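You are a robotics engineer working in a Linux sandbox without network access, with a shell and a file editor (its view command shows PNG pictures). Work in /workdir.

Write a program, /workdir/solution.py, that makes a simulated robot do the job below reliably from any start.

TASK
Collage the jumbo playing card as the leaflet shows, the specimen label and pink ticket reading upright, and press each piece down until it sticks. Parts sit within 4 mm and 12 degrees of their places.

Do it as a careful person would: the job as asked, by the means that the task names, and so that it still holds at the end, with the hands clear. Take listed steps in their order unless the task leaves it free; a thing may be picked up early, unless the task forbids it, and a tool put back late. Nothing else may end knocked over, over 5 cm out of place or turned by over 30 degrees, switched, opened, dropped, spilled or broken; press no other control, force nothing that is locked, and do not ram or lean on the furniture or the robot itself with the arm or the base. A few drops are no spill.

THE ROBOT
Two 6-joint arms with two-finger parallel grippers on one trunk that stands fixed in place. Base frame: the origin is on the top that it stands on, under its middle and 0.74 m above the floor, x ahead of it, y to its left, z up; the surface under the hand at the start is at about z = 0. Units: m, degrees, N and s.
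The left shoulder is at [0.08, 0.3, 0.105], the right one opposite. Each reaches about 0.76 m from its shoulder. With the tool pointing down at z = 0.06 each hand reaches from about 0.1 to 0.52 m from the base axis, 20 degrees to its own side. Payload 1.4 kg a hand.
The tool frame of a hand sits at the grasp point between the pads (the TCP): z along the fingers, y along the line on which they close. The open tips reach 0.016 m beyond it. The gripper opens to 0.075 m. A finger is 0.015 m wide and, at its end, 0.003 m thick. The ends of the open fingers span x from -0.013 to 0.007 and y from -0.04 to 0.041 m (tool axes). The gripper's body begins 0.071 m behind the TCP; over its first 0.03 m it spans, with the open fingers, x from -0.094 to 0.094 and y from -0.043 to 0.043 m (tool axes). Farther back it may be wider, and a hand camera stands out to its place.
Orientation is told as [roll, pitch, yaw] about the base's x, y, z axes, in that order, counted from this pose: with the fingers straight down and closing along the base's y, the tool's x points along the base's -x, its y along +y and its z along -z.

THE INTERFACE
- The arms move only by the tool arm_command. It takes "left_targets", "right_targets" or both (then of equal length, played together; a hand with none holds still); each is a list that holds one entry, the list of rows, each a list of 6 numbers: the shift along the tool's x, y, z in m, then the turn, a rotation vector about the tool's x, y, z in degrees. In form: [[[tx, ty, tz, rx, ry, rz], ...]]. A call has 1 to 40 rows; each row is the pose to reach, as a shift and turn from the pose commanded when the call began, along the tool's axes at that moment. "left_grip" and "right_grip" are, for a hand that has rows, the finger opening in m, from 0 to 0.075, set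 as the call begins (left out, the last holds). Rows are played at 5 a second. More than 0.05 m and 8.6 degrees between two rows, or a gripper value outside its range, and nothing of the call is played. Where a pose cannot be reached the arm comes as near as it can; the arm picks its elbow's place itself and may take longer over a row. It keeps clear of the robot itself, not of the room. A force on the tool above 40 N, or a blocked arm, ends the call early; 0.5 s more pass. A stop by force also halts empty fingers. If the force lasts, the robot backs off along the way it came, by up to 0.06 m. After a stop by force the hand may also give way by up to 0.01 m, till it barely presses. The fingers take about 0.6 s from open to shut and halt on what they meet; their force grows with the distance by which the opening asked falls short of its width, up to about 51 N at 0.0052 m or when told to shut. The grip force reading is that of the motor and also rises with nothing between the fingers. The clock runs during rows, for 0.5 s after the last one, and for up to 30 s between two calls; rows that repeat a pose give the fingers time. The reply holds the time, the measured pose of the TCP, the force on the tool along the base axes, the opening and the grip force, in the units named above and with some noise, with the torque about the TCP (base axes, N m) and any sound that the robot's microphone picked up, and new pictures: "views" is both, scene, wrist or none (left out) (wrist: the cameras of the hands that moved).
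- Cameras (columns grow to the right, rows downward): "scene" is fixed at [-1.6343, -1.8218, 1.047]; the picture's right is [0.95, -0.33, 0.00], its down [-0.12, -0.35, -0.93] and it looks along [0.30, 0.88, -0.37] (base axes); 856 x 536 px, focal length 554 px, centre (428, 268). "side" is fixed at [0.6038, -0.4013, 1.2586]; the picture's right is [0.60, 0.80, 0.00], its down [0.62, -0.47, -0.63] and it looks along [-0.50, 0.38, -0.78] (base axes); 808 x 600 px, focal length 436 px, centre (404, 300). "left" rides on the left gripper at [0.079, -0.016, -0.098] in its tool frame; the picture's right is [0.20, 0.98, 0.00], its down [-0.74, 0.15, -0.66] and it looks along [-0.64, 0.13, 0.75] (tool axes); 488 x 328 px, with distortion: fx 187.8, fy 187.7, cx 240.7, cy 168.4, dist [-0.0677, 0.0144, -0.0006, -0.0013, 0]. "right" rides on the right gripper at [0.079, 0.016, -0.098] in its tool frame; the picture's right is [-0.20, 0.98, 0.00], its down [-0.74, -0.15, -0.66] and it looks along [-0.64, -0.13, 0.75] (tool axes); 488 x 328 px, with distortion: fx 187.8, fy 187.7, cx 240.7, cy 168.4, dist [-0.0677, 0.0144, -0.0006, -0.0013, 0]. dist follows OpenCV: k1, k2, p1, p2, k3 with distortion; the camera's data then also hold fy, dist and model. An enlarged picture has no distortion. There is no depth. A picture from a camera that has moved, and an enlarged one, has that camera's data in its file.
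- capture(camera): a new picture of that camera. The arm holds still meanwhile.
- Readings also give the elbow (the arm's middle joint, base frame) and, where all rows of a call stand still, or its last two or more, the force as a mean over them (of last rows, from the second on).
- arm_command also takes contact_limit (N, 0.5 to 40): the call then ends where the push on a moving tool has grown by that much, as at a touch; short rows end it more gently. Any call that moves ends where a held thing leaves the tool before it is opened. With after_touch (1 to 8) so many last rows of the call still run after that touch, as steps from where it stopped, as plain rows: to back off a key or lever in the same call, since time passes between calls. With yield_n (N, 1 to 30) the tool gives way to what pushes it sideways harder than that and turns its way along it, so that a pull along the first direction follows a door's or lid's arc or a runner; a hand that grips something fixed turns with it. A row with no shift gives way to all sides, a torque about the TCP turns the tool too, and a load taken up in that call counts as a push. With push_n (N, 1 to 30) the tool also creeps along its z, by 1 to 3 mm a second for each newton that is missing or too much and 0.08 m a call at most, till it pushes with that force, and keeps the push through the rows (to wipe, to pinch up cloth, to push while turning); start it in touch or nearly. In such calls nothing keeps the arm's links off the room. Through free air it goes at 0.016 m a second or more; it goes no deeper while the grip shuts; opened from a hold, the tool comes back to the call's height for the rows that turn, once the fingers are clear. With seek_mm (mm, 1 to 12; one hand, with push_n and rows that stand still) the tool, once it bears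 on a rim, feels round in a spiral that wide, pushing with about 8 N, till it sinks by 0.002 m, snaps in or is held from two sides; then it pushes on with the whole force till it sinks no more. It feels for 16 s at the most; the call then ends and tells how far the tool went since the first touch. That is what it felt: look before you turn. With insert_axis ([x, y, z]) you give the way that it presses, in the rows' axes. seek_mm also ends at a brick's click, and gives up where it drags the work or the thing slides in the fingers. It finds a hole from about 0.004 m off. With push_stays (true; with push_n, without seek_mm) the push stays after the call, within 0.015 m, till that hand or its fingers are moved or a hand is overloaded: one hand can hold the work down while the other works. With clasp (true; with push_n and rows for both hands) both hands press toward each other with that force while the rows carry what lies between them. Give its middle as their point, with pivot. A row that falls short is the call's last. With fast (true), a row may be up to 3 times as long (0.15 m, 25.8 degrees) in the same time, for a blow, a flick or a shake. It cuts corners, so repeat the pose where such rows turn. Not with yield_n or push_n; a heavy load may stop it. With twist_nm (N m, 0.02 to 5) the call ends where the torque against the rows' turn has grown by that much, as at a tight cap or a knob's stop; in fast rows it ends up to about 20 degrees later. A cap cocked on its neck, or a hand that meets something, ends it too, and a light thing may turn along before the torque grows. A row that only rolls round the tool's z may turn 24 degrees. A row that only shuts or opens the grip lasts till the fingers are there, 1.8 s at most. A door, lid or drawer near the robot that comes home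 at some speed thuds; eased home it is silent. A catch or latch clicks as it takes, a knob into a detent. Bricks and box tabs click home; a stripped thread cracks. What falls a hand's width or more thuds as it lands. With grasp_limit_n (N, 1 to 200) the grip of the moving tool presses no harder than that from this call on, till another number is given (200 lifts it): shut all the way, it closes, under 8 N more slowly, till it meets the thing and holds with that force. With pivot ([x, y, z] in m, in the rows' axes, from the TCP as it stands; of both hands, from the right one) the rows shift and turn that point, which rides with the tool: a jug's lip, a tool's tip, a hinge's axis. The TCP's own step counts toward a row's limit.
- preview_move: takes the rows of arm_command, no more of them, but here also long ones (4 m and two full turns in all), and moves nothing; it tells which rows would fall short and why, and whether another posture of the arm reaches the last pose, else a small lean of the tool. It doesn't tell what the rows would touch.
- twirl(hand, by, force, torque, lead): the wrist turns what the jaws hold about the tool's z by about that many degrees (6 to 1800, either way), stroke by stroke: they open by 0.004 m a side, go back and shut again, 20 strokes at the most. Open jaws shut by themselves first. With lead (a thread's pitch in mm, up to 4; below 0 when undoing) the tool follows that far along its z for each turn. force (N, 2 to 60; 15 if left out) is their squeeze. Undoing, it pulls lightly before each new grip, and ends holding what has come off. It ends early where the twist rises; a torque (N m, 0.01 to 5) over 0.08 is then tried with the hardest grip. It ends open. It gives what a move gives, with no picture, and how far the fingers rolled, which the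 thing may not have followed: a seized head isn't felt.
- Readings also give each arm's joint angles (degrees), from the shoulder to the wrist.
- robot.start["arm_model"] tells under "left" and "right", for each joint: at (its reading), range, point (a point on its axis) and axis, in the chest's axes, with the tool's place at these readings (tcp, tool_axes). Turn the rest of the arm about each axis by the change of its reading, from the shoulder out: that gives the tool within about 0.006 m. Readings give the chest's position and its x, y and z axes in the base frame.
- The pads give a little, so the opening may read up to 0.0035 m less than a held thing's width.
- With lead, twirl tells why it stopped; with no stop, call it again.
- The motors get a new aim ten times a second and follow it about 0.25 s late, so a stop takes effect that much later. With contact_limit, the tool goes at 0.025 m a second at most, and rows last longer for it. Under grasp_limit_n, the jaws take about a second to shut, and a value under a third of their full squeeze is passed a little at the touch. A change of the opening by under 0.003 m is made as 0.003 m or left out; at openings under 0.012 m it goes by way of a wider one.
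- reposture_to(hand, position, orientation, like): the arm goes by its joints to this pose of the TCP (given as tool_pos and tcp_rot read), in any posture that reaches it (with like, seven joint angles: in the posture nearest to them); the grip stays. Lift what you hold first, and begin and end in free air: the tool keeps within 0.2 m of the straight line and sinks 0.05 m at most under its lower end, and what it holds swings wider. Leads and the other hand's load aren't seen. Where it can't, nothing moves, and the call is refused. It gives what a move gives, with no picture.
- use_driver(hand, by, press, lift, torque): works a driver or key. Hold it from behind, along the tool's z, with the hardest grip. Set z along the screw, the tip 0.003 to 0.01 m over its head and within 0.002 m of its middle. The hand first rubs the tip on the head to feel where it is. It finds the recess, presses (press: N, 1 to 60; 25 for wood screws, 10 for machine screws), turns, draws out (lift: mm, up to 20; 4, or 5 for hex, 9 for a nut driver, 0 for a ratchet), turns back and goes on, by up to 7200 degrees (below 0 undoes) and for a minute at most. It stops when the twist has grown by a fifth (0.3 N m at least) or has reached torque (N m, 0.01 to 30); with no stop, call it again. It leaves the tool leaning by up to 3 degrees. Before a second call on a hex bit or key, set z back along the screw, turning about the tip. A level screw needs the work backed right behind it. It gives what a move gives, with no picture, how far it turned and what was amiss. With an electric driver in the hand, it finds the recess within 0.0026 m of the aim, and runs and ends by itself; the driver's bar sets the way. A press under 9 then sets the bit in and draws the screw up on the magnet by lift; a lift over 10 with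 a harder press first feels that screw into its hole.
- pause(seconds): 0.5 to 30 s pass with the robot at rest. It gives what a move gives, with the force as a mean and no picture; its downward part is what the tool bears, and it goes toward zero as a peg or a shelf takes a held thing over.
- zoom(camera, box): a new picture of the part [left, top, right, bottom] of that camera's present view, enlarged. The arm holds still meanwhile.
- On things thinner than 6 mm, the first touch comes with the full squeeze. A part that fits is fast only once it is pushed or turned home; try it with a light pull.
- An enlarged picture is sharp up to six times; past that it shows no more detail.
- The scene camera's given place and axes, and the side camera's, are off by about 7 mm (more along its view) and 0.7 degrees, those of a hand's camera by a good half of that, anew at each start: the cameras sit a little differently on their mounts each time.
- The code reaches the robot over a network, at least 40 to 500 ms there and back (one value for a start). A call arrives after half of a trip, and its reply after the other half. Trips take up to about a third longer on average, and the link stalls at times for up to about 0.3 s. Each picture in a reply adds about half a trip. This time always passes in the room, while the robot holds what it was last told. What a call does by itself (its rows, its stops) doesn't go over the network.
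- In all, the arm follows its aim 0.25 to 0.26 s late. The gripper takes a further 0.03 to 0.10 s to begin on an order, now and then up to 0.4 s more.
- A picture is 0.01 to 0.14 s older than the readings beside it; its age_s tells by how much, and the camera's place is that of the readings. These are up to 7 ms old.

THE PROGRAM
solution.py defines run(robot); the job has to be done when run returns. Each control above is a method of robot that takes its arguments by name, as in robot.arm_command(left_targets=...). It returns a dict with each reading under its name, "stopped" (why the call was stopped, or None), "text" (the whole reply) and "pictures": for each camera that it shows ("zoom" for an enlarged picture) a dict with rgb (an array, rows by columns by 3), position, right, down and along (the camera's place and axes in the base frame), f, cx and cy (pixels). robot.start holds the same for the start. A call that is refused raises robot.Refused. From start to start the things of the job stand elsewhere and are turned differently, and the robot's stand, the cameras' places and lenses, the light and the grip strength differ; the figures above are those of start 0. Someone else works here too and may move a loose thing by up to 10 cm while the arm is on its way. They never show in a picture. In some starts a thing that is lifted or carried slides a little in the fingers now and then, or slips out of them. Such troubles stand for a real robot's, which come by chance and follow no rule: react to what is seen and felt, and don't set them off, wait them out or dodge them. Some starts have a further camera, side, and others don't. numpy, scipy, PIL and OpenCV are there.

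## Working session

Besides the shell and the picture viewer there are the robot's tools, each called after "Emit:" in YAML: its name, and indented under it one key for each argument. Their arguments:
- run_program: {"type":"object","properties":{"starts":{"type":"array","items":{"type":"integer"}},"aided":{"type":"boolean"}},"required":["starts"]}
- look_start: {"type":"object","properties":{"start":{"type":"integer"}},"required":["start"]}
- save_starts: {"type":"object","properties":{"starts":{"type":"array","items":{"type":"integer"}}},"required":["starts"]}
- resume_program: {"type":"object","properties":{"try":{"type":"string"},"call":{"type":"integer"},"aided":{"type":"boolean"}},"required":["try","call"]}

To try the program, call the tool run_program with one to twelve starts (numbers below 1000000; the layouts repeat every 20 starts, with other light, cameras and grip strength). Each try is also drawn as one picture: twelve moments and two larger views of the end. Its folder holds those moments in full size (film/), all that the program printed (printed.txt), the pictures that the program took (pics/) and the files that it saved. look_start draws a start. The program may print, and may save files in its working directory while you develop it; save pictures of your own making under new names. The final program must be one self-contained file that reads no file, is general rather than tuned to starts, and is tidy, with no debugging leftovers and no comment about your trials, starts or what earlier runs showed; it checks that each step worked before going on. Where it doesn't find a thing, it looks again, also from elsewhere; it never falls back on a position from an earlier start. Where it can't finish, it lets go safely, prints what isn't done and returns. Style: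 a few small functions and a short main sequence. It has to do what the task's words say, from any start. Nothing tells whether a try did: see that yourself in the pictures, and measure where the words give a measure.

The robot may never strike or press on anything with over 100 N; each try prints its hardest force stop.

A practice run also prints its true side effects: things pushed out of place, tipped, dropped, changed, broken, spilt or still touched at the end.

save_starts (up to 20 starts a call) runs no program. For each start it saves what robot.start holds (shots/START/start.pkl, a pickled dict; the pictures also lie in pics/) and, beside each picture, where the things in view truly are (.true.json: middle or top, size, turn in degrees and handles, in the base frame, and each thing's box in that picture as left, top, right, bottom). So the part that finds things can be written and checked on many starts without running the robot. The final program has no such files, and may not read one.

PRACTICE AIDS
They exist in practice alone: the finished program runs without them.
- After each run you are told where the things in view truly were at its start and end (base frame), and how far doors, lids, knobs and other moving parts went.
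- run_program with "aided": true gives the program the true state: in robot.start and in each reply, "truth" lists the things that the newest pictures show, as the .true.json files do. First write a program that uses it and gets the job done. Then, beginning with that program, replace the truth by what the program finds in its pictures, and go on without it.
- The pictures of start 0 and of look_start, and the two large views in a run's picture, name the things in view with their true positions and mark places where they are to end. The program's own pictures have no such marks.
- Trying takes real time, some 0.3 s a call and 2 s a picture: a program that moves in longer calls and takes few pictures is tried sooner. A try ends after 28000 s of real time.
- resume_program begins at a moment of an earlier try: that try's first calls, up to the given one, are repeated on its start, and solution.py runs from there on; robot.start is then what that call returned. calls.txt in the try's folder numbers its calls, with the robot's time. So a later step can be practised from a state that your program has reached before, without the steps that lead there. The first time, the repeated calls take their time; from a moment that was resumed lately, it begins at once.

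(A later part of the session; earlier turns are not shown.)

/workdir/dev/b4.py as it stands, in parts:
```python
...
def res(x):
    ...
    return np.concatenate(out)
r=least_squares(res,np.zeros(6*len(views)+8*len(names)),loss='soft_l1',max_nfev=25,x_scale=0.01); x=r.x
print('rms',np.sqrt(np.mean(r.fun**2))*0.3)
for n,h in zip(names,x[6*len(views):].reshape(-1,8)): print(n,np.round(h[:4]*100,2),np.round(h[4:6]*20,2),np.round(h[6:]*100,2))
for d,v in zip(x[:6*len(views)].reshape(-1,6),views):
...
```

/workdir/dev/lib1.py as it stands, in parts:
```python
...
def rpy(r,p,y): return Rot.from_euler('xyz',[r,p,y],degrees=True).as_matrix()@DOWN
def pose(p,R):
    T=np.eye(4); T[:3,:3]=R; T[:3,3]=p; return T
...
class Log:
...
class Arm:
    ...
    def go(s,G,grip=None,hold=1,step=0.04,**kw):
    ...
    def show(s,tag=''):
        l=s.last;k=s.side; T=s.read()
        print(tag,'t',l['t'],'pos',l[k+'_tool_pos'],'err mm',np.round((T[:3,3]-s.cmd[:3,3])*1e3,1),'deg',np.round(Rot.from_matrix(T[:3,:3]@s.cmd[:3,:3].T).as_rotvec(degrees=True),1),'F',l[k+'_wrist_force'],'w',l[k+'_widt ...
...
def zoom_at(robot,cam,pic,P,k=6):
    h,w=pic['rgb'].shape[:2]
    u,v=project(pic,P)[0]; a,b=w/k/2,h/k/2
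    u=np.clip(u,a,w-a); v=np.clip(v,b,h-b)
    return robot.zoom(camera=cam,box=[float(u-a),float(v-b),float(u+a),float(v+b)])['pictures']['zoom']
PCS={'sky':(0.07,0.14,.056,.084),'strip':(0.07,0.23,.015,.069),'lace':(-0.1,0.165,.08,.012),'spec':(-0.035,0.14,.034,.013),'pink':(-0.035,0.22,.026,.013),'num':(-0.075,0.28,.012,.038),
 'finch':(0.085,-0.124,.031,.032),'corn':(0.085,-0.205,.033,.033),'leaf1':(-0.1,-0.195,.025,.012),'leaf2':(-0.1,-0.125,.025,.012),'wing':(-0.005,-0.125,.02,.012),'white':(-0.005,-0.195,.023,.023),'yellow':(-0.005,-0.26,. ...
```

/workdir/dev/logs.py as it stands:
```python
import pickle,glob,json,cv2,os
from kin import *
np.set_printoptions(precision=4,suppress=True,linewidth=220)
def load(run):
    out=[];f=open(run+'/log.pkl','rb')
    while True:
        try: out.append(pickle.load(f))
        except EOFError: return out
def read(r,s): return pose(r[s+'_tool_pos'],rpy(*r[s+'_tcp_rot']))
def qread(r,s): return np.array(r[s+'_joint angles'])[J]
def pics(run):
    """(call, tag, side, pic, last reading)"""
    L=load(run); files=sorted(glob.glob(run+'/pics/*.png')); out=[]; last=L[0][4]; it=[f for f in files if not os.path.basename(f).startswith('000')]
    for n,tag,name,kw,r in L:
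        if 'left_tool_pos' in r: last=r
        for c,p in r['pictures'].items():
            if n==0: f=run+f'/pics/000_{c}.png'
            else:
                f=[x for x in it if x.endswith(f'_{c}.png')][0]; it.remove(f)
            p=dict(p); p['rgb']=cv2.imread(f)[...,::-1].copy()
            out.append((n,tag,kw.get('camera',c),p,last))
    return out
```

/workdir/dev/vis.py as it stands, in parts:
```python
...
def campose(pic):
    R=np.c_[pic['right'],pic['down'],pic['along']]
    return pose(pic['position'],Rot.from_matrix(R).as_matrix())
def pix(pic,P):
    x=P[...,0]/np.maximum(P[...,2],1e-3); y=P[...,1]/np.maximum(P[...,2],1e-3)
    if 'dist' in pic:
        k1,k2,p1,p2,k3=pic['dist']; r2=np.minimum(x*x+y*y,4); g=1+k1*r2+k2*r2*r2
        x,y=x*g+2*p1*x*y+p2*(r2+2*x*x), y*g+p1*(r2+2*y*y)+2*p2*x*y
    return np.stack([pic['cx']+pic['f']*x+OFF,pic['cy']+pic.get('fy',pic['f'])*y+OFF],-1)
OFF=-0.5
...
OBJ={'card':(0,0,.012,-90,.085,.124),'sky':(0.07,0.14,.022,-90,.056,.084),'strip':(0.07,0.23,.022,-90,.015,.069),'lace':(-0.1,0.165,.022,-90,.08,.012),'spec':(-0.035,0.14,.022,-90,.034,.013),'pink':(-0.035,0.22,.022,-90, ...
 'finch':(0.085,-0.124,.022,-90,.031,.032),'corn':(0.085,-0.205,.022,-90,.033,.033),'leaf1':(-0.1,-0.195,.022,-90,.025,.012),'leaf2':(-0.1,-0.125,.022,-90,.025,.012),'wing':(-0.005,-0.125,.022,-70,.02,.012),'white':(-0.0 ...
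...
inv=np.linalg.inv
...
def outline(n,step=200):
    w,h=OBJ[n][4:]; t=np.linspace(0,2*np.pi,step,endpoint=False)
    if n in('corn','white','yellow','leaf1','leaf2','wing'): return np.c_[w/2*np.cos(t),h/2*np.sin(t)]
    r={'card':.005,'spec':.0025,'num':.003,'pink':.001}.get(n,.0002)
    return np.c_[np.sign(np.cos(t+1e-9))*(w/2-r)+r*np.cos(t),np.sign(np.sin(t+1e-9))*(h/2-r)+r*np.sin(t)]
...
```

```bash
cd /workdir/dev && python3 - <<'E'
s=open('b4.py').read()
a=s.index('r=least_squares'); b=s.index("for n,h in zip(names,x[6*len(views):].reshape(-1,8)): print")
s=s[:a]+'''x=np.zeros(6*len(views)+8*len(names)); nobs=sum(2*len(o[3]) for o in obs)
for it in range(8):
    f=res(x); Jm=np.array([(res(x+1e-6*e)-f)/1e-6 for e in np.eye(len(x))]).T
    w=np.ones(len(f)); w[:nobs]=1/(1+(f[:nobs]/max(1.5,30/3**it))**2)
    x=x-np.linalg.solve((Jm.T*w)@Jm,(Jm.T*w)@f)
f=res(x)[:nobs]*0.3
print('rms',np.sqrt(np.mean(f**2)),'median',np.median(np.abs(f)))
'''+s[b:]
open('b4.py','w').write(s)
E
rm -f views.pkl; python3 b4.py tp0.pkl tp1.pkl | grep -v "{" | head -15;  python3 b4.py tp1.pkl tp2.pkl | grep -v "{" | head -15; python3 b4.py tp2.pkl tp3.pkl; cat > b5.py <<'E'
from vis import *
import sys
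TP,FIN=pickle.load(open(sys.argv[1],'rb'))
can=np.full((1180,1500,3),128,np.uint8); x=y=0; hm=0
for n in OBJ:
    im=TP[n][...,::-1].clip(0,255).astype(np.uint8); k=1 if n in('card','sky','strip','lace') else 1.5
    im=cv2.resize(im,None,fx=k,fy=k,interpolation=cv2.INTER_CUBIC); h,w=im.shape[:2]
    o=FIN if n=='finch' else outline(n)
    cv2.polylines(im,[np.round(np.c_[(w-1)/2+o[:,0]*6000*k,(h-1)/2-o[:,1]*6000*k]*16).astype(np.int32)],True,(0,0,255),1,cv2.LINE_AA,4)
    if n=='lace': can[520:520+h,560:560+w]=im; continue
    if n=='spec': can[:h,x:x+w]=im; continue
    if n=='pink': can[170:170+h,x:x+w]=im; continue
    if n=='num': can[340:340+h,x:x+w]=im; x=0;y=800; continue
    can[y:y+h,x:x+w]=im if n!='leaf2' else can[y:y+h,x:x+w]
    if n=='leaf1': continue
    if n=='leaf2': can[y+160:y+160+h,x:x+w]=im
    if n=='wing': continue
    if n=='white': can[620:620+im.shape[0],x:x+w]=im[:]
    x+=w+4
cv2.imwrite('/tmp/a0.png',can)
E
python3 b5.py tp3.pkl
```

```text
rms 0.7873824110853833 median 0.11623121042637763
card [-0.57  0.19  0.14  0.81] [-0.01 -0.02] [-0.04 -0.39]
sky [-0.27 -0.35  0.23 -0.23] [0.03 0.02] [-0.05 -0.06]
strip [-0.58 -0.56  0.49 -0.31] [ 0.   -0.01] [ 0.   -0.04]
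lace [ 0.35 -0.14  1.28  0.11] [-0.03 -0.05] [-0.31  0.12]
spec [-1.04  0.08 -0.27  0.23] [-0.02  0.14] [-0. -0.]
pink [-0.37  0.25  0.06 -0.31] [ 0.09 -0.1 ] [-0.02  0.  ]
num [-0.42 -0.34  2.03 -0.84] [0.01 0.05] [-0.08 -0.  ]
finch [-2.91  1.28 -0.88 -1.  ] [ 1.12 -0.52] [-0.02 -0.03]
corn [ 0.99  1.68 -0.57  1.88] [ 0.2  -0.04] [-0.05 -0.03]
leaf1 [-0.93  1.33 -1.06 -1.67] [-0.   -0.01] [-0.01  0.  ]
leaf2 [-0.16  1.13 -1.28 -0.03] [ 0.03 -0.02] [ 0. -0.]
wing [-0.68  2.14 -1.1  -0.26] [-0.18 -0.04] [ 0.01 -0.  ]
white [ 4.46  0.56 -0.2   2.64] [0.02 0.  ] [-0.03  0.02]
yellow [-0.22  1.24 -0.15 -0.79] [-0.1   0.16] [ 0. -0.]
rms 0.8047386517491245 median 0.09853411125791922
card [ 0.44 -0.01  0.11  0.4 ] [ 0.01 -0.04] [ 0.01 -0.1 ]
sky [-0.25  0.07 -0.23 -0.08] [0.01 0.03] [-0.08 -0.07]
strip [ 0.51  0.02 -0.37  0.26] [ 0. -0.] [0.02 0.  ]
lace [-0.11  0.05 -0.34  0.07] [-0.03 -0.05] [0.06 0.03]
spec [ 0.24 -0.17 -0.09 -0.22] [0.  0.1] [-0. -0.]
pink [-0.04  0.15 -0.13 -0.17] [ 0.05 -0.02] [-0.01  0.  ]
num [ 0.07 -0.1   0.25 -0.  ] [-0.01  0.01] [ 0. -0.]
finch [-0.77  0.2   0.13 -0.19] [ 0.24 -0.18] [-0.01 -0.01]
corn [0.09 0.13 0.26 0.09] [ 0.04 -0.01] [-0.01 -0.  ]
leaf1 [ 0.16  0.21  0.07 -0.03] [0.02 0.05] [-0.01  0.  ]
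leaf2 [-0.18  0.1  -0.04 -0.1 ] [ 0.01 -0.07] [-0.  0.]
wing [ 0.02  0.04 -0.11  0.5 ] [-0.07  0.06] [ 0. -0.]
white [ 0.    0.03  0.04 -0.09] [-0.02  0.  ] [0. 0.]
yellow [0.04 0.12 0.04 0.13] [0. 0.] [ 0. -0.]
0 {'sky': 0.98, 'strip': 0.94, 'sky*': 1.0}
1 {'sky': 0.97, 'strip': 0.98, 'strip*': 1.0}
2 {'card': 0.95, 'sky': 0.94, 'lace': 0.9, 'spec': 0.97, 'num': 0.94, 'lace*': 1.0}
3 {'card': 0.95, 'sky': 0.95, 'spec': 0.98, 'pink': 0.97, 'num': 0.93, 'spec*': 1.0}
4 {'strip': 0.92, 'spec': 0.98, 'pink': 0.99, 'num': 0.98, 'pink*': 1.0}
5 {'spec': 0.94, 'pink': 0.96, 'num': 0.98, 'num*': 1.0}
6 {'finch': 0.95, 'corn': 0.91, 'finch*': 0.97}
7 {'finch': 0.91, 'corn': 0.96, 'corn*': 1.0}
8 {'leaf1': 0.72, 'leaf2': 0.86, 'white': 0.96, 'leaf1*': 1.0}
9 {'card': 0.96, 'leaf1': 0.93, 'leaf2': 0.9, 'wing': 0.8, 'yellow': 0.88, 'leaf2*': 1.0}
10 {'card': 0.48, 'finch': 0.91, 'wing': 0.82, 'white': 0.97, 'yellow': 0.81, 'wing*': 1.0}
11 {'corn': 0.93, 'wing': 0.59, 'white': 0.98, 'yellow': 0.91, 'white*': 1.0}
12 {'finch': 0.85, 'wing': 0.82, 'white': 0.97, 'yellow': 0.94, 'yellow*': 1.0}
13 {'card': 0.97, 'sky': 0.92, 'spec': 0.91, 'finch': 0.77, 'wing': 0.88, 'card*': 0.91}
14 {'sky': 0.98, 'strip': 0.97, 'sky*': 0.99, 'strip*': 0.99}
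15 {'strip': 0.93, 'spec': 0.98, 'pink': 0.98, 'num': 0.97, 'spec*': 1.0, 'pink*': 1.0, 'num*': 0.99}
16 {'sky': 0.96, 'strip': 0.91, 'sky*': 0.99}
17 {'card': 0.98, 'sky': 0.91, 'spec': 0.94, 'finch': 0.73, 'wing': 0.84, 'card*': 0.93}
18 {'finch': 0.96, 'corn': 0.97, 'finch*': 0.99, 'corn*': 1.0}
19 {'corn': 0.91, 'wing': 0.81, 'white': 0.99, 'yellow': 0.91, 'yellow*': 1.0, 'white*': 1.0, 'wing*': 1.0, 'corn*': 0.99}
20 {'card': 0.96, 'finch': 0.88, 'corn': 0.88, 'leaf1': 0.91, 'leaf2': 0.97, 'wing': 0.9, 'white': 0.99, 'yellow': 0.84, 'leaf1*': 1.0, 'leaf2*': 1.0, 'wing*': 0.99}
21 {'card': 0.93, 'corn': 0.9, 'wing': 0.9, 'white': 0.6, 'card*': 0.93, 'wing*': 1.0}
22 {'card': 0.96, 'sky': 0.95, 'finch': 0.66, 'wing': 0.83, 'card*': 0.92}
rms 0.7742647713746882 median 0.09044734670854382
card [ 0.27 -0.08  0.17  0.33] [-0.02 -0.06] [-0.04  0.01]
sky [ 0.12  0.07 -0.24  0.14] [0.02 0.04] [-0.15 -0.06]
strip [ 0.05  0.02 -0.02 -0.  ] [ 0.   -0.01] [0.01 0.04]
lace [-0.28 -0.02 -0.28 -0.12] [-0.03 -0.05] [0.07 0.02]
spec [ 0.19 -0.15 -0.07 -0.24] [0.01 0.08] [-0. -0.]
pink [-0.03  0.11 -0.14 -0.13] [ 0.03 -0.  ] [-0.01  0.  ]
num [ 0.02 -0.1   0.25 -0.  ] [-0.02 -0.  ] [ 0.01 -0.  ]
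finch [ 0.24 -0.22  0.26  0.42] [-0.19  0.19] [-0. -0.]
corn [ 0.05 -0.17  0.11  0.14] [ 0.02 -0.  ] [ 0.01 -0.  ]
leaf1 [ 0.03  0.06 -0.01 -0.04] [0.02 0.02] [-0.  0.]
leaf2 [-0.04  0.07 -0.02  0.  ] [ 0.01 -0.02] [-0.  0.]
wing [-0.08 -0.07  0.07  0.01] [-0.04  0.04] [ 0. -0.]
white [-0.07 -0.05  0.05 -0.11] [-0.02  0.01] [0. 0.]
yellow [-0.01  0.14 -0.44 -0.01] [ 0.01 -0.01] [0. 0.]
left 1 rot [-0.38 -3.24  2.62] pos [-5.8 -7.8 -4.7] [18. 47. 49. 84. 90. 17.]
left 3 rot [ 0.19 -2.21  3.1 ] pos [-2.1 -6.8 -2.3] [ 6. 43. 59. 80. 90.  7.]
left 5 rot [-0.18 -2.01  3.06] pos [-2.4 -9.6 -2.5] [ 23.   8. 108.  65.  90.  22.]
left 7 rot [-1.43 -3.57  3.02] pos [-5.8 -7.1 -5. ] [23. 21. 91. 68. 90. 22.]
left 9 rot [-0.64 -2.76  3.05] pos [-3.5 -5.3 -3.2] [10. 18. 96. 67. 90. 11.]
left 11 rot [-0.35 -2.33  2.99] pos [-2.3 -5.1 -2.9] [  0.   8. 108.  65.  90.   1.]
right 13 rot [ 0.8  -5.71  1.29] pos [ -6.    2.2 -13. ] [24. 50. 45. 83. 89. 24.]
right 15 rot [-0.04 -5.02  0.97] pos [ -4.8   0.3 -10.5] [14. 51. 44. 86. 90. 15.]
right 17 rot [ 0.11 -3.15  1.03] pos [ -6.6   1.5 -12. ] [ 25.   8. 109.  65.  90.  24.]
right 19 rot [ 2.07 -5.12  1.3 ] pos [ -7.1   3.6 -10.2] [ 36.  14. 100.  65.  90.  34.]
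right 21 rot [ 3.07 -6.37  1.65] pos [ -9.8  -1.9 -11.2] [28. 32. 74. 73. 90. 28.]
right 23 rot [ 0.91 -4.68  0.78] pos [-2.6  0.7 -8.5] [19. 28. 82. 71. 90. 19.]
right 25 rot [ 0.57 -4.71  1.23] pos [-2.2 -2.5 -7.9] [ 9. 24. 88. 69. 90. 10.]
left 27 rot [-1.51 -2.74  2.53] pos [-6.4 -6.4 -2.9] [37. 46. 52. 81. 90. 36.]
left 1 rot [-0.46 -2.26  2.55] pos [-1.6  0.1  1.7] [12. 33. 73. 75. 89. 12.]
left 6 rot [-0.64 -1.91  2.68] pos [0.6 0.7 0.6] [ 14.   6. 110.  65.  90.  14.]
left 11 rot [-0.57 -1.96  2.4 ] pos [-1.8  1.   1. ] [30. 34. 70. 74. 89. 29.]
left 15 rot [-1.47 -2.08  2.33] pos [-2.4  1.8  1. ] [40. 36. 68. 76. 90. 40.]
right 20 rot [ 0.89 -3.44  0.28] pos [  0.1   1.7 -10.1] [21. 38. 64. 78. 89. 20.]
right 25 rot [ 1.58 -3.5   0.57] pos [ 0.6  1.9 -8.4] [18. 15. 99. 67. 89. 18.]
right 30 rot [ 1.94 -2.63  0.41] pos [-0.2  4.  -7.9] [ 34.   8. 107.  65.  89.  34.]
right 35 rot [ 2.35 -3.91  0.09] pos [-4.   1.4 -7.1] [35. 38. 65. 76. 89. 34.]
right 39 rot [ 1.82 -2.7   0.64] pos [-3.5  5.3 -8.7] [44. 45. 53. 81. 90. 44.]
```

View /tmp/a0.png

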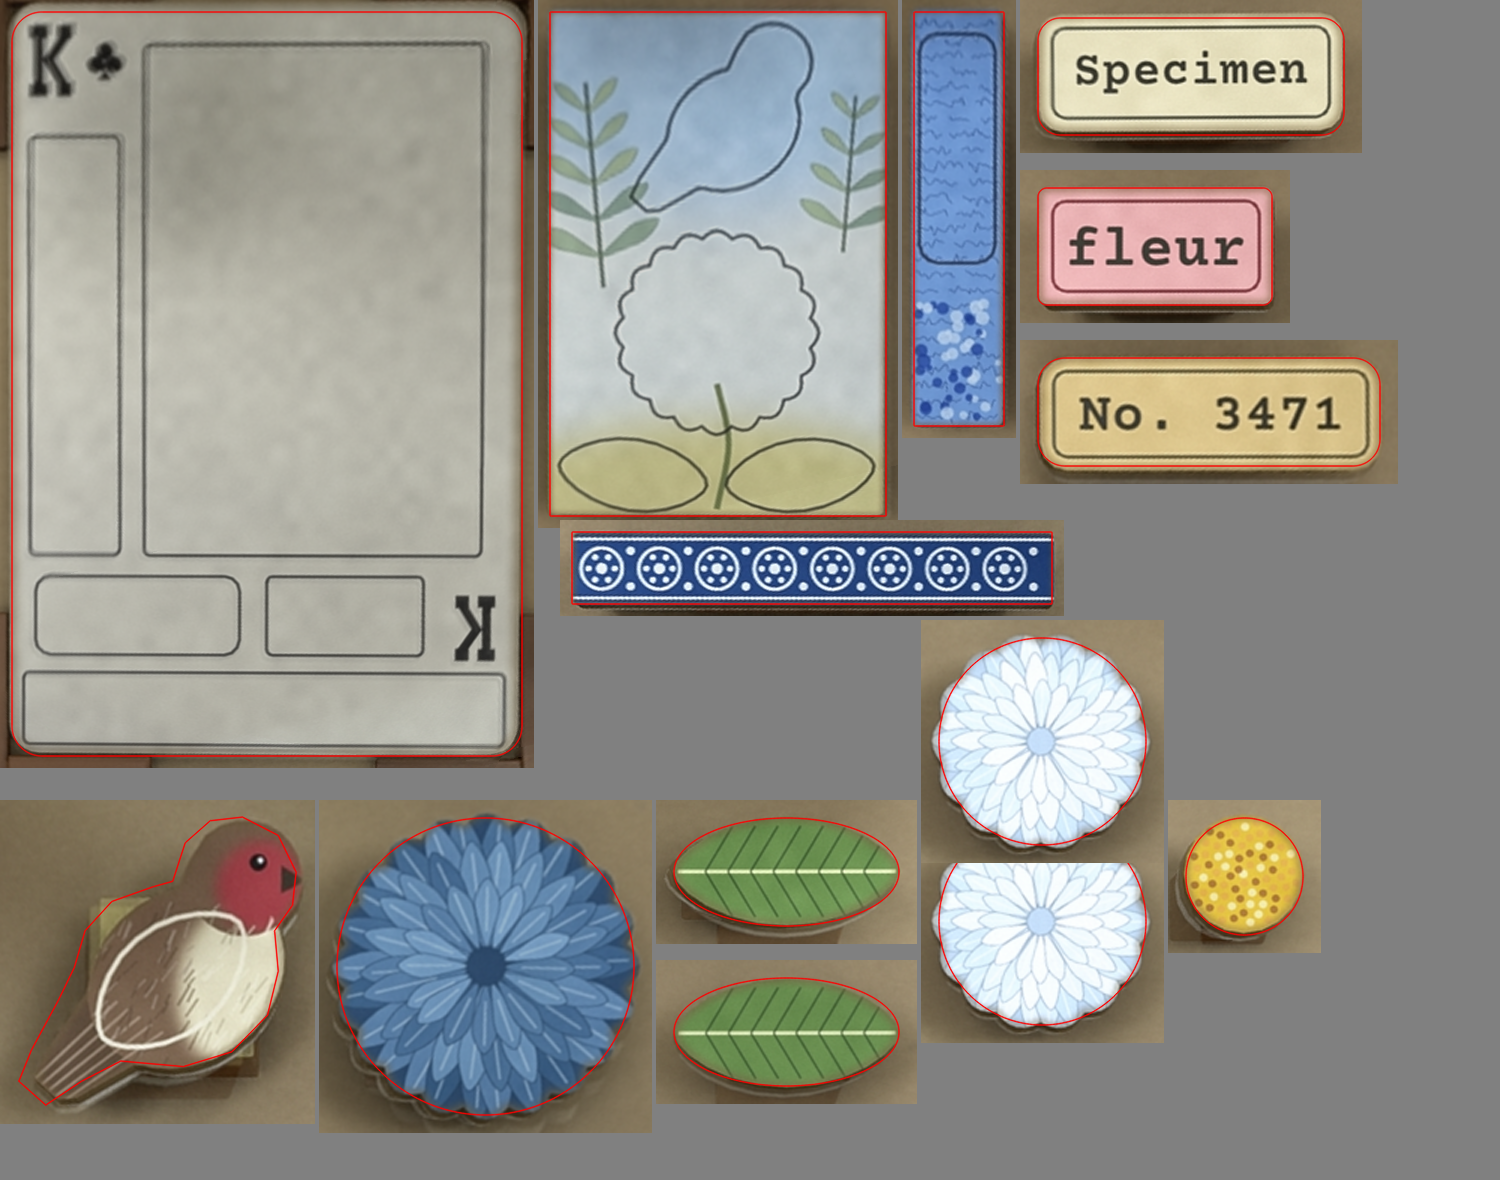

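```bash
cd /workdir/dev && cat > t6.py <<'E'
from vis import *
for run in ['../runs/005_start14','../runs/006_start11']:
  for n,t,c,p,r in pics(run):
    if n==0: continue
    C=campose(p)
    if 'dist' in p: C0=C; p0=p; print(n,'wide',p['age_s'],np.round((inv(read(r,c))@C)[:3,3]*1e3,1)); continue
    D=inv(C0)@C
    G=np.stack(np.meshgrid(np.arange(488.),np.arange(p['rgb'].shape[0])),-1); ray=np.dstack([(G[...,0]-OFF-p['cx'])/p['f'],(G[...,1]-OFF-p['cy'])/p['f'],np.ones(G.shape[:2])])
    a=cv2.remap(p0['rgb'],pix(p0,ray).astype(np.float32),None,cv2.INTER_CUBIC).mean(2).astype(np.float32); k=p['f']/188
    b=cv2.GaussianBlur(p['rgb'].mean(2).astype(np.float32),(0,0),0.7*k)
    _,M=cv2.findTransformECC(a,b,np.eye(2,3,dtype=np.float32),cv2.MOTION_TRANSLATION)
    print('    ',t,p['age_s'],np.round(D[:3,3]*1e3,2),np.round(Rot.from_matrix(D[:3,:3]).as_rotvec(degrees=True),2),'shift in wide px',np.round(M[:,2]/k,2))
E
python3 t6.py | head -90
```

```text
1 wide 0.105 [ 78.8 -16.  -97.1]
     sky 0.101 [-0.24 -0.27 -0.23] [ 0.08  0.16 -0.01] shift in wide px [-0.89  0.28]
3 wide 0.105 [ 79.  -16.1 -97.2]
     strip 0.102 [0.27 0.06 0.18] [-0.04 -0.08  0.08] shift in wide px [-0.48 -0.14]
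5 wide 0.116 [ 78.6 -16.3 -97. ]
     lace 0.112 [-0.45  0.04  0.29] [-0.08  0.06 -0.14] shift in wide px [ 1.34 -1.23]
7 wide 0.107 [ 78.6 -16.2 -97. ]
     spec 0.117 [-0.12 -0.06 -0.58] [0.11 0.08 0.05] shift in wide px [-1.61  1.52]
9 wide 0.098 [ 78.7 -16.3 -96.8]
     pink 0.094 [ 0.68 -0.01  0.26] [-0.02 -0.16  0.14] shift in wide px [-0.42 -0.44]
11 wide 0.109 [ 78.9 -16.  -97. ]
     num 0.109 [ 0.41 -0.01 -0.  ] [ 0.05 -0.12  0.16] shift in wide px [-0.51 -0.23]
13 wide 0.107 [ 79.1  16.1 -97.3]
     finch 0.104 [-0.03  0.12 -0.43] [ 0.03 -0.12  0.03] shift in wide px [0.35 0.16]
15 wide 0.098 [ 79.4  15.9 -97.6]
     corn 0.094 [-0.31  0.04 -0.1 ] [ 0.03  0.07 -0.1 ] shift in wide px [0.54 0.23]
17 wide 0.088 [ 79.   15.9 -97.4]
     leaf1 0.118 [-0.72 -1.68  0.2 ] [ 0.39 -0.23 -0.13] shift in wide px [-1.17 -1.19]
19 wide 0.089 [ 79.   16.  -97.9]
     leaf2 0.089 [ 0.08 -0.22  0.07] [ 0.05 -0.11  0.08] shift in wide px [-0.17  0.15]
21 wide 0.093 [ 79.   16.4 -97.3]
     wing 0.096 [-0.82  0.   -0.81] [ 0.19 -0.04 -0.17] shift in wide px [2.41 1.64]
23 wide 0.101 [ 79.1  16.1 -97.5]
     white 0.107 [-0.03  0.05  0.43] [-0.04  0.12 -0.08] shift in wide px [-0.05 -0.78]
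25 wide 0.102 [ 79.4  15.9 -97.6]
     yellow 0.099 [-0.27  0.12  0.11] [-0.03  0.1  -0.09] shift in wide px [ 0.22 -0.42]
27 wide 0.106 [ 78.8 -16.  -96.9]
     card 0.103 [ 0.32 -0.15 -0.81] [0.13 0.21 0.05] shift in wide px [-2.47  1.15]
     card 0.099 [ 0.44 -0.14 -0.94] [0.18 0.29 0.06] shift in wide px [-4.02  3.99]
     card 0.086 [ 0.5   0.02 -0.8 ] [0.2  0.3  0.07] shift in wide px [-3.21  1.04]
1 wide 0.064 [ 78.5 -16.  -97.1]
     sky 0.081 [-0.43  0.03  0.16] [-0.02  0.1  -0.09] shift in wide px [ 0.01 -0.39]
     strip 0.065 [-0.53  0.01  0.14] [-0.03  0.15 -0.12] shift in wide px [ 0.09 -0.21]
     spec 0.092 [-0.53  0.01  0.14] [-0.04  0.16 -0.13] shift in wide px [ 0.18 -0.73]
     pink 0.063 [-0.53  0.01  0.14] [-0.04  0.17 -0.14] shift in wide px [0.25 0.16]
6 wide 0.071 [ 78.5 -16.1 -96.9]
     spec 0.088 [-0.1   0.25  0.47] [-0.15 -0.01 -0.08] shift in wide px [ 0.19 -1.47]
     pink 0.082 [-0.22  0.24  0.6 ] [-0.19 -0.02 -0.1 ] shift in wide px [ 1.18 -1.6 ]
     num 0.086 [-0.22  0.24  0.6 ] [-0.2  -0.02 -0.1 ] shift in wide px [ 2.43 -2.15]
     lace 0.07 [-0.22  0.24  0.6 ] [-0.2  -0.02 -0.1 ] shift in wide px [ 1.02 -2.47]
11 wide 0.079 [ 78.3 -15.7 -96.9]
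     card 0.073 [-0.07  0.3  -0.67] [0.12 0.13 0.02] shift in wide px [-1.16  0.94]
     sky 0.09 [-0.08  0.43 -0.82] [0.14 0.16 0.02] shift in wide px [-1.58  0.4 ]
     spec 0.094 [-0.06  0.36 -0.88] [0.15 0.18 0.02] shift in wide px [-6.81  4.31]
15 wide 0.092 [ 78.3 -16.1 -97.1]
     card 0.076 [-0.1  -0.02 -0.01] [ 0.01  0.08 -0.07] shift in wide px [-0.06 -0.06]
     cardA 0.07 [-0.39 -0.06 -0.05] [ 0.03  0.1  -0.1 ] shift in wide px [0.21 0.53]
     cardB 0.064 [-0.39 -0.06 -0.05] [ 0.03  0.11 -0.11] shift in wide px [-0.01 -0.05]
20 wide 0.085 [ 79.1  17.1 -97.4]
     finch 0.092 [ 0.04  0.28 -0.03] [-0.03 -0.13  0.04] shift in wide px [ 0.17 -0.47]
     corn 0.063 [ 0.14  0.26 -0.04] [-0.05 -0.18  0.06] shift in wide px [ 0.31 -0.31]
     wing 0.08 [ 0.14  0.26 -0.04] [-0.06 -0.19  0.07] shift in wide px [ 0.25 -1.09]
     white 0.074 [ 0.14  0.26 -0.04] [-0.06 -0.2   0.07] shift in wide px [-0.63 -1.48]
25 wide 0.092 [ 78.8  16.6 -97.1]
     yellow 0.076 [0.16 0.08 0.33] [-0.17  0.1   0.03] shift in wide px [-1.97 -2.24]
     white 0.093 [0.18 0.09 0.47] [-0.2   0.12  0.03] shift in wide px [-1.4  -2.86]
     wing 0.063 [0.18 0.09 0.47] [-0.21  0.13  0.03] shift in wide px [-0.39 -3.55]
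     corn 0.071 [0.18 0.09 0.47] [-0.21  0.13  0.03] shift in wide px [-0.82 -1.74]
30 wide 0.089 [ 79.1  16.8 -97.1]
     leaf1 0.082 [ 0.29  0.09 -0.19] [-0.01 -0.13  0.18] shift in wide px [-1.04  0.39]
     leaf2 0.066 [ 0.49  0.06 -0.22] [-0.01 -0.17  0.23] shift in wide px [-1.72 -0.37]
     wing 0.093 [ 0.49  0.06 -0.22] [-0.02 -0.18  0.25] shift in wide px [-0.23 -0.38]
     white 0.067 [ 0.49  0.06 -0.22] [-0.02 -0.18  0.25] shift in wide px [-0.   -0.08]
35 wide 0.086 [ 79.   16.5 -97.4]
     card 0.08 [ 0.06  0.36 -0.88] [ 0.13 -0.1  -0.12] shift in wide px [0.4  0.18]
     finch 0.074 [-0.08  0.36 -1.15] [ 0.2  -0.16 -0.17] shift in wide px [0.37 0.34]
     wing 0.067 [-0.19  0.37 -1.28] [ 0.23 -0.18 -0.18] shift in wide px [5.37 2.21]
39 wide 0.075 [ 79.3  16.9 -97.2]
     card 0.092 [-0.15  0.12 -0.56] [ 0.07 -0.18  0.04] shift in wide px [0.91 0.52]
     cardA 0.086 [-0.14  0.19 -0.64] [ 0.09 -0.25  0.06] shift in wide px [1.6  1.82]
     cardB 0.08 [-0.14  0.19 -0.64] [ 0.09 -0.26  0.07] shift in wide px [1.04 0.4 ]
44 wide 0.064 [ 79.4  16.9 -97.4]
     above 0.081 [ 0.01 -0.11  0.2 ] [-0.06 -0.16  0.04] shift in wide px [ 0.44 -0.37]
     above 0.075 [ 0.39 -0.25  0.21] [-0.08 -0.21  0.06] shift in wide px [ 0.9  -0.59]
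47 wide 0.094 [ 79.3  16.6 -97.7]
     side 0.068 [0.93 0.2  1.5 ] [-0.51 -0.06  0.26] shift in wide px [-1.15 -5.57]
```

```bash
cd /workdir && cat dev/lib1.py - > solution.py <<'E'
def run(robot):
    robot=Log(robot)
    B=np.array([0.315,0.02])
    A={s:Arm(robot,s) for s in('left','right')}
    views={'left':[((0.115,0.19),['sky','strip']),((0.03,0.19),['spec','pink','sky']),((-0.035,0.22),['spec','pink','num','lace']),((0.08,0.07),['card','sky']),((0.04,0.0),['card','cardA','cardB'])],
           'right':[((0.12,-0.16),['finch','corn']),((0.04,-0.21),['yellow','white','wing','corn']),((-0.05,-0.15),['leaf1','leaf2','wing','white']),((0.08,-0.07),['card','finch']),((0.04,0.0),['card','cardA','cardB'])]}
    for s,a in A.items():
        for (dx,dy),names in views[s]:
            robot.tag='wide'
            r=a.go(pose([B[0]+dx,B[1]+dy,0.07],rpy(0,0,0)),hold=10)
            if r is None: continue
            a.show(s); pic=robot.capture(camera=s)['pictures'][s]
            for n in names:
                robot.tag=n
                if n.startswith('card'):
                    o,k={'card':(0,1.5),'cardA':(-0.035,2.5),'cardB':(0.03,2.8)}[n]
                    zoom_at(robot,s,pic,[B[0]+o,B[1],0.012],k); continue
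                px,py,w,h=PCS[n]
                zoom_at(robot,s,pic,np.r_[B+[px,py],0.022],min(5,1.7*0.15/(h+0.04),2.5*0.15/(w+0.045)))
        robot.tag='fing'
        a.go(pose([0.33,0.3*(1 if s=='left' else -1),0.11],rpy(0,0,0)))
        for g in (0.075,0.04,0.015,0.0):
            a.go(a.cmd,grip=g,hold=6); a.show('grip')
            if g in (0.075,0.015): robot.capture(camera=s)
            robot.zoom(camera=s,box=[160,110,322,219])
        a.go(a.cmd,grip=0.075)
E
```

```text
(no output)
```

Emit:
run_program:
  starts: [16,19]

```text
start 16: the program ran to its end; ended at 61 s after 73 calls; force stops 0; side effects: none; picture: runs/007_start16/film.png
truly, at the start (base frame, m): sky panel middle [0.385, 0.16, 0.02], turned -90.0 degrees; blue script strip middle [0.385, 0.25, 0.02], turned -90.0 degrees; lace border middle [0.215, 0.185, 0.02], turned -90.0 degrees; specimen label middle [0.28, 0.16, 0.02], turned -90.0 degrees; finch cutout middle [0.4, -0.104, 0.02], turned -90.0 degrees; large cornflower middle [0.4, -0.185, 0.02], turned -90.0 degrees; leaf cutout middle [0.215, -0.175, 0.02], turned -90.0 degrees; bird number label middle [0.24, 0.3, 0.02], turned 0.0 degrees; small white flower middle [0.31, -0.175, 0.02], turned -90.0 degrees; king of clubs card middle [0.315, 0.02, 0.011], turned -90.0 degrees; collage project board middle [0.315, 0.02, 0.009], turned -90.0 degrees; collage leaflet middle [0.585, 0.02, 0.133], turned -90.0 degrees
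truly, at the end (base frame, m): sky panel middle [0.385, 0.16, 0.02], turned -90.0 degrees; blue script strip middle [0.385, 0.25, 0.02], turned -90.0 degrees; lace border middle [0.215, 0.185, 0.02], turned -90.0 degrees; specimen label middle [0.28, 0.16, 0.02], turned -90.0 degrees; pink ticket middle [0.28, 0.24, 0.02], turned -90.0 degrees; finch cutout middle [0.4, -0.104, 0.02], turned -90.0 degrees; large cornflower middle [0.4, -0.185, 0.02], turned -90.0 degrees; leaf cutout middle [0.215, -0.175, 0.02], turned -90.0 degrees; bird number label middle [0.24, 0.3, 0.02], turned 0.0 degrees; wing cutout middle [0.31, -0.105, 0.02], turned -70.0 degrees; small white flower middle [0.31, -0.175, 0.02], turned -90.0 degrees; yellow flower center middle [0.31, -0.24, 0.02], turned -90.0 degrees; king of clubs card middle [0.315, 0.02, 0.011], turned -90.0 degrees; collage project board middle [0.315, 0.02, 0.009], turned -90.0 degrees; collage leaflet middle [0.585, 0.02, 0.133], turned -90.0 degrees
left t 3.2 pos [0.4197, 0.2098, 0.0714] err mm [-10.3  -0.2   1.4] deg [-0.3  0.7 -0.7] F [-4.5, 0.7, -1.9] w 0.0749 0.1 None
left t 6.6 pos [0.3441, 0.2105, 0.066] err mm [-0.9  0.5 -4. ] deg [-0.2  1.  -0.4] F [4.6, 0.0, 0.5] w 0.0749 0.1 None
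left t 9.9 pos [0.2779, 0.2376, 0.068] err mm [-2.1 -2.4 -2. ] deg [-0.2  0.6 -0.1] F [1.7, -1.8, 0.9] w 0.0749 0.0 None
left t 13.9 pos [0.3943, 0.0915, 0.0735] err mm [-0.7  1.5  3.5] deg [-0.7 -0.5 -0.5] F [-5.6, 3.1, -2.6] w 0.0749 0.1 None
left t 17.3 pos [0.3538, 0.0207, 0.0731] err mm [-1.2  0.7  3.1] deg [-0.8 -0.4 -0.7] F [-4.5, 3.8, -1.6] w 0.0749 0.1 None
grip t 22.0 pos [0.337, 0.2986, 0.1036] err mm [ 7.  -1.4 -6.4] deg [ 0.3 -0.2  0.3] F [2.9, 0.5, 0.1] w 0.0749 0.1 None
grip t 24.3 pos [0.3367, 0.299, 0.1036] err mm [ 6.7 -1.  -6.4] deg [ 0.3 -0.1  0.2] F [3.1, 0.3, 1.5] w 0.04 0.0 None
grip t 26.6 pos [0.3363, 0.2991, 0.1037] err mm [ 6.3 -0.9 -6.3] deg [0.2 0.  0.2] F [2.7, -0.1, -0.1] w 0.0151 0.1 None
grip t 28.9 pos [0.3362, 0.2986, 0.1036] err mm [ 6.2 -1.4 -6.4] deg [0.3 0.  0.1] F [3.2, 0.3, 0.0] w 0.0 39.4 None
right t 33.9 pos [0.4303, -0.14, 0.0713] err mm [-4.7  0.   1.3] deg [0.7 0.6 0.3] F [-4.4, -2.5, -1.6] w 0.0749 0.0 None
right t 37.3 pos [0.3532, -0.1852, 0.0687] err mm [-1.8  4.8 -1.3] deg [ 0.2  1.2 -0.2] F [4.1, 1.7, 0.2] w 0.0749 0.1 None
right t 40.9 pos [0.2631, -0.1298, 0.0686] err mm [-1.9  0.2 -1.4] deg [-0.1  1.2  0.5] F [2.3, 1.6, 0.8] w 0.0749 0.1 None
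right t 44.8 pos [0.3916, -0.0469, 0.0736] err mm [-3.4  3.1  3.6] deg [ 0.7 -0.1 -0.2] F [-5.3, -3.7, -1.7] w 0.0749 0.1 None
right t 48.2 pos [0.3531, 0.0208, 0.0749] err mm [-1.9  0.8  4.9] deg [ 0.9 -0.2  0.6] F [-4.8, -5.0, -1.9] w 0.0749 0.0 None
grip t 53.0 pos [0.3368, -0.2995, 0.1067] err mm [ 6.8  0.5 -3.3] deg [-0.1  0.  -0.6] F [2.7, -0.5, 0.3] w 0.0749 0.2 None
grip t 55.4 pos [0.336, -0.2996, 0.1061] err mm [ 6.   0.4 -3.9] deg [-0.1  0.1 -0.6] F [3.3, -0.2, 0.9] w 0.04 0.0 None
grip t 57.6 pos [0.3358, -0.2997, 0.1061] err mm [ 5.8  0.3 -3.9] deg [-0.1  0.2 -0.6] F [2.5, -0.9, 0.7] w 0.0151 0.1 None
grip t 60.0 pos [0.3356, -0.2994, 0.1061] err mm [ 5.6  0.6 -3.9] deg [-0.1  0.2 -0.5] F [3.3, -0.6, 0.6] w 0.0 39.1 None

start 19: the program ran to its end; ended at 77 s after 73 calls; force stops 0; side effects: none; picture: runs/007_start19/film.png
truly, at the start (base frame, m): sky panel middle [0.385, 0.16, 0.02], turned -90.0 degrees; blue script strip middle [0.385, 0.25, 0.02], turned -90.0 degrees; lace border middle [0.215, 0.185, 0.02], turned -90.0 degrees; pink ticket middle [0.28, 0.24, 0.02], turned -90.0 degrees; finch cutout middle [0.4, -0.104, 0.02], turned -90.0 degrees; large cornflower middle [0.4, -0.185, 0.02], turned -90.0 degrees; leaf cutout middle [0.215, -0.105, 0.02], turned -90.0 degrees; leaf cutout middle [0.215, -0.175, 0.02], turned -90.0 degrees; bird number label middle [0.24, 0.3, 0.02], turned 0.0 degrees; wing cutout middle [0.31, -0.105, 0.02], turned -70.0 degrees; small white flower middle [0.31, -0.175, 0.02], turned -90.0 degrees; yellow flower center middle [0.31, -0.24, 0.02], turned -90.0 degrees; king of clubs card middle [0.315, 0.02, 0.011], turned -90.0 degrees; collage project board middle [0.315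, 0.02, 0.009], turned -90.0 degrees; collage leaflet middle [0.585, 0.02, 0.133], turned -90.0 degrees
truly, at the end (base frame, m): sky panel middle [0.385, 0.16, 0.02], turned -90.0 degrees; blue script strip middle [0.385, 0.25, 0.02], turned -90.0 degrees; lace border middle [0.215, 0.185, 0.02], turned -90.0 degrees; specimen label middle [0.28, 0.16, 0.02], turned -90.0 degrees; pink ticket middle [0.28, 0.24, 0.02], turned -90.0 degrees; finch cutout middle [0.4, -0.104, 0.02], turned -90.0 degrees; large cornflower middle [0.4, -0.185, 0.02], turned -90.0 degrees; leaf cutout middle [0.215, -0.105, 0.02], turned -90.0 degrees; leaf cutout middle [0.215, -0.175, 0.02], turned -90.0 degrees; bird number label middle [0.24, 0.3, 0.02], turned 0.0 degrees; wing cutout middle [0.31, -0.105, 0.02], turned -70.0 degrees; small white flower middle [0.31, -0.175, 0.02], turned -90.0 degrees; yellow flower center middle [0.31, -0.24, 0.02], turned -90.0 degrees; king of clubs card middle [0.315, 0.02, 0.011], turned -90.0 degrees; collage project board middle [0.315, 0.02, 0.009], turned -90.0 degrees; collage leaflet middle [0.585, 0.02, 0.133], turned -90.0 degrees
left t 3.2 pos [0.4265, 0.2114, 0.0722] err mm [-3.5  1.4  2.2] deg [-0.5  0.4 -0.3] F [-3.5, 1.1, -0.9] w 0.075 0.0 None
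left t 7.5 pos [0.3481, 0.2113, 0.0674] err mm [ 3.1  1.3 -2.6] deg [-0.3  0.8 -0.1] F [3.4, -0.5, 1.1] w 0.075 0.0 None
left t 11.9 pos [0.2832, 0.2366, 0.07] err mm [ 3.2 -3.4  0. ] deg [-0.3  0.4  0.3] F [2.8, -0.8, 0.9] w 0.075 0.1 None
left t 17.3 pos [0.3957, 0.0891, 0.0744] err mm [ 0.7 -0.9  4.4] deg [-0.8 -0.6 -0.2] F [-4.5, 2.8, -0.8] w 0.075 0.1 None
left t 21.6 pos [0.3535, 0.0212, 0.0754] err mm [-1.5  1.2  5.4] deg [-0.7 -0.4 -0.4] F [-4.1, 3.7, -1.6] w 0.075 0.1 None
grip t 27.5 pos [0.3354, 0.2988, 0.107] err mm [ 5.4 -1.2 -3. ] deg [0.  0.  0.6] F [3.5, 0.2, 0.9] w 0.075 0.0 None
grip t 30.5 pos [0.3346, 0.2989, 0.1072] err mm [ 4.6 -1.1 -2.8] deg [-0.   0.1  0.5] F [2.3, 0.6, 0.1] w 0.04 0.0 None
grip t 33.3 pos [0.3338, 0.2986, 0.1071] err mm [ 3.8 -1.4 -2.9] deg [-0.   0.3  0.5] F [3.1, -0.1, 0.9] w 0.015 0.1 None
grip t 36.2 pos [0.3338, 0.2985, 0.1071] err mm [ 3.8 -1.5 -2.9] deg [0.1 0.3 0.4] F [3.3, -0.5, 0.4] w 0.0 42.1 None
right t 41.8 pos [0.4327, -0.1412, 0.0741] err mm [-2.3 -1.2  4.1] deg [ 0.7 -0.1  0.5] F [-3.2, -1.0, 0.4] w 0.075 0.1 None
right t 46.0 pos [0.3537, -0.1867, 0.066] err mm [-1.3  3.3 -4. ] deg [ 0.2  1.  -0.4] F [3.4, 1.2, 0.5] w 0.075 0.0 None
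right t 51.1 pos [0.2644, -0.13, 0.0698] err mm [-0.6  0.  -0.2] deg [-0.1  0.9  0.5] F [3.4, 2.6, 0.6] w 0.075 0.0 None
right t 56.2 pos [0.3923, -0.0477, 0.0756] err mm [-2.7  2.3  5.6] deg [ 0.8 -0.4  0.2] F [-5.2, -3.1, -1.4] w 0.075 0.2 None
right t 60.5 pos [0.3534, 0.0198, 0.0757] err mm [-1.6 -0.2  5.7] deg [ 0.9 -0.5  0.6] F [-5.1, -5.4, -1.2] w 0.075 0.1 None
grip t 66.7 pos [0.3351, -0.2996, 0.1065] err mm [ 5.1  0.4 -3.5] deg [ 0.   0.  -0.7] F [3.5, 0.2, 0.8] w 0.075 0.1 None
grip t 69.6 pos [0.3346, -0.2995, 0.1066] err mm [ 4.6  0.5 -3.4] deg [ 0.   0.1 -0.7] F [3.9, 0.2, -0.4] w 0.04 0.1 None
grip t 72.3 pos [0.3341, -0.2993, 0.1066] err mm [ 4.1  0.7 -3.4] deg [ 0.   0.2 -0.7] F [2.4, 0.1, 0.3] w 0.015 0.1 None
grip t 75.2 pos [0.3337, -0.2991, 0.1065] err mm [ 3.7  0.9 -3.5] deg [ 0.   0.3 -0.6] F [2.1, 0.3, 0.5] w 0.0 41.7 None
```

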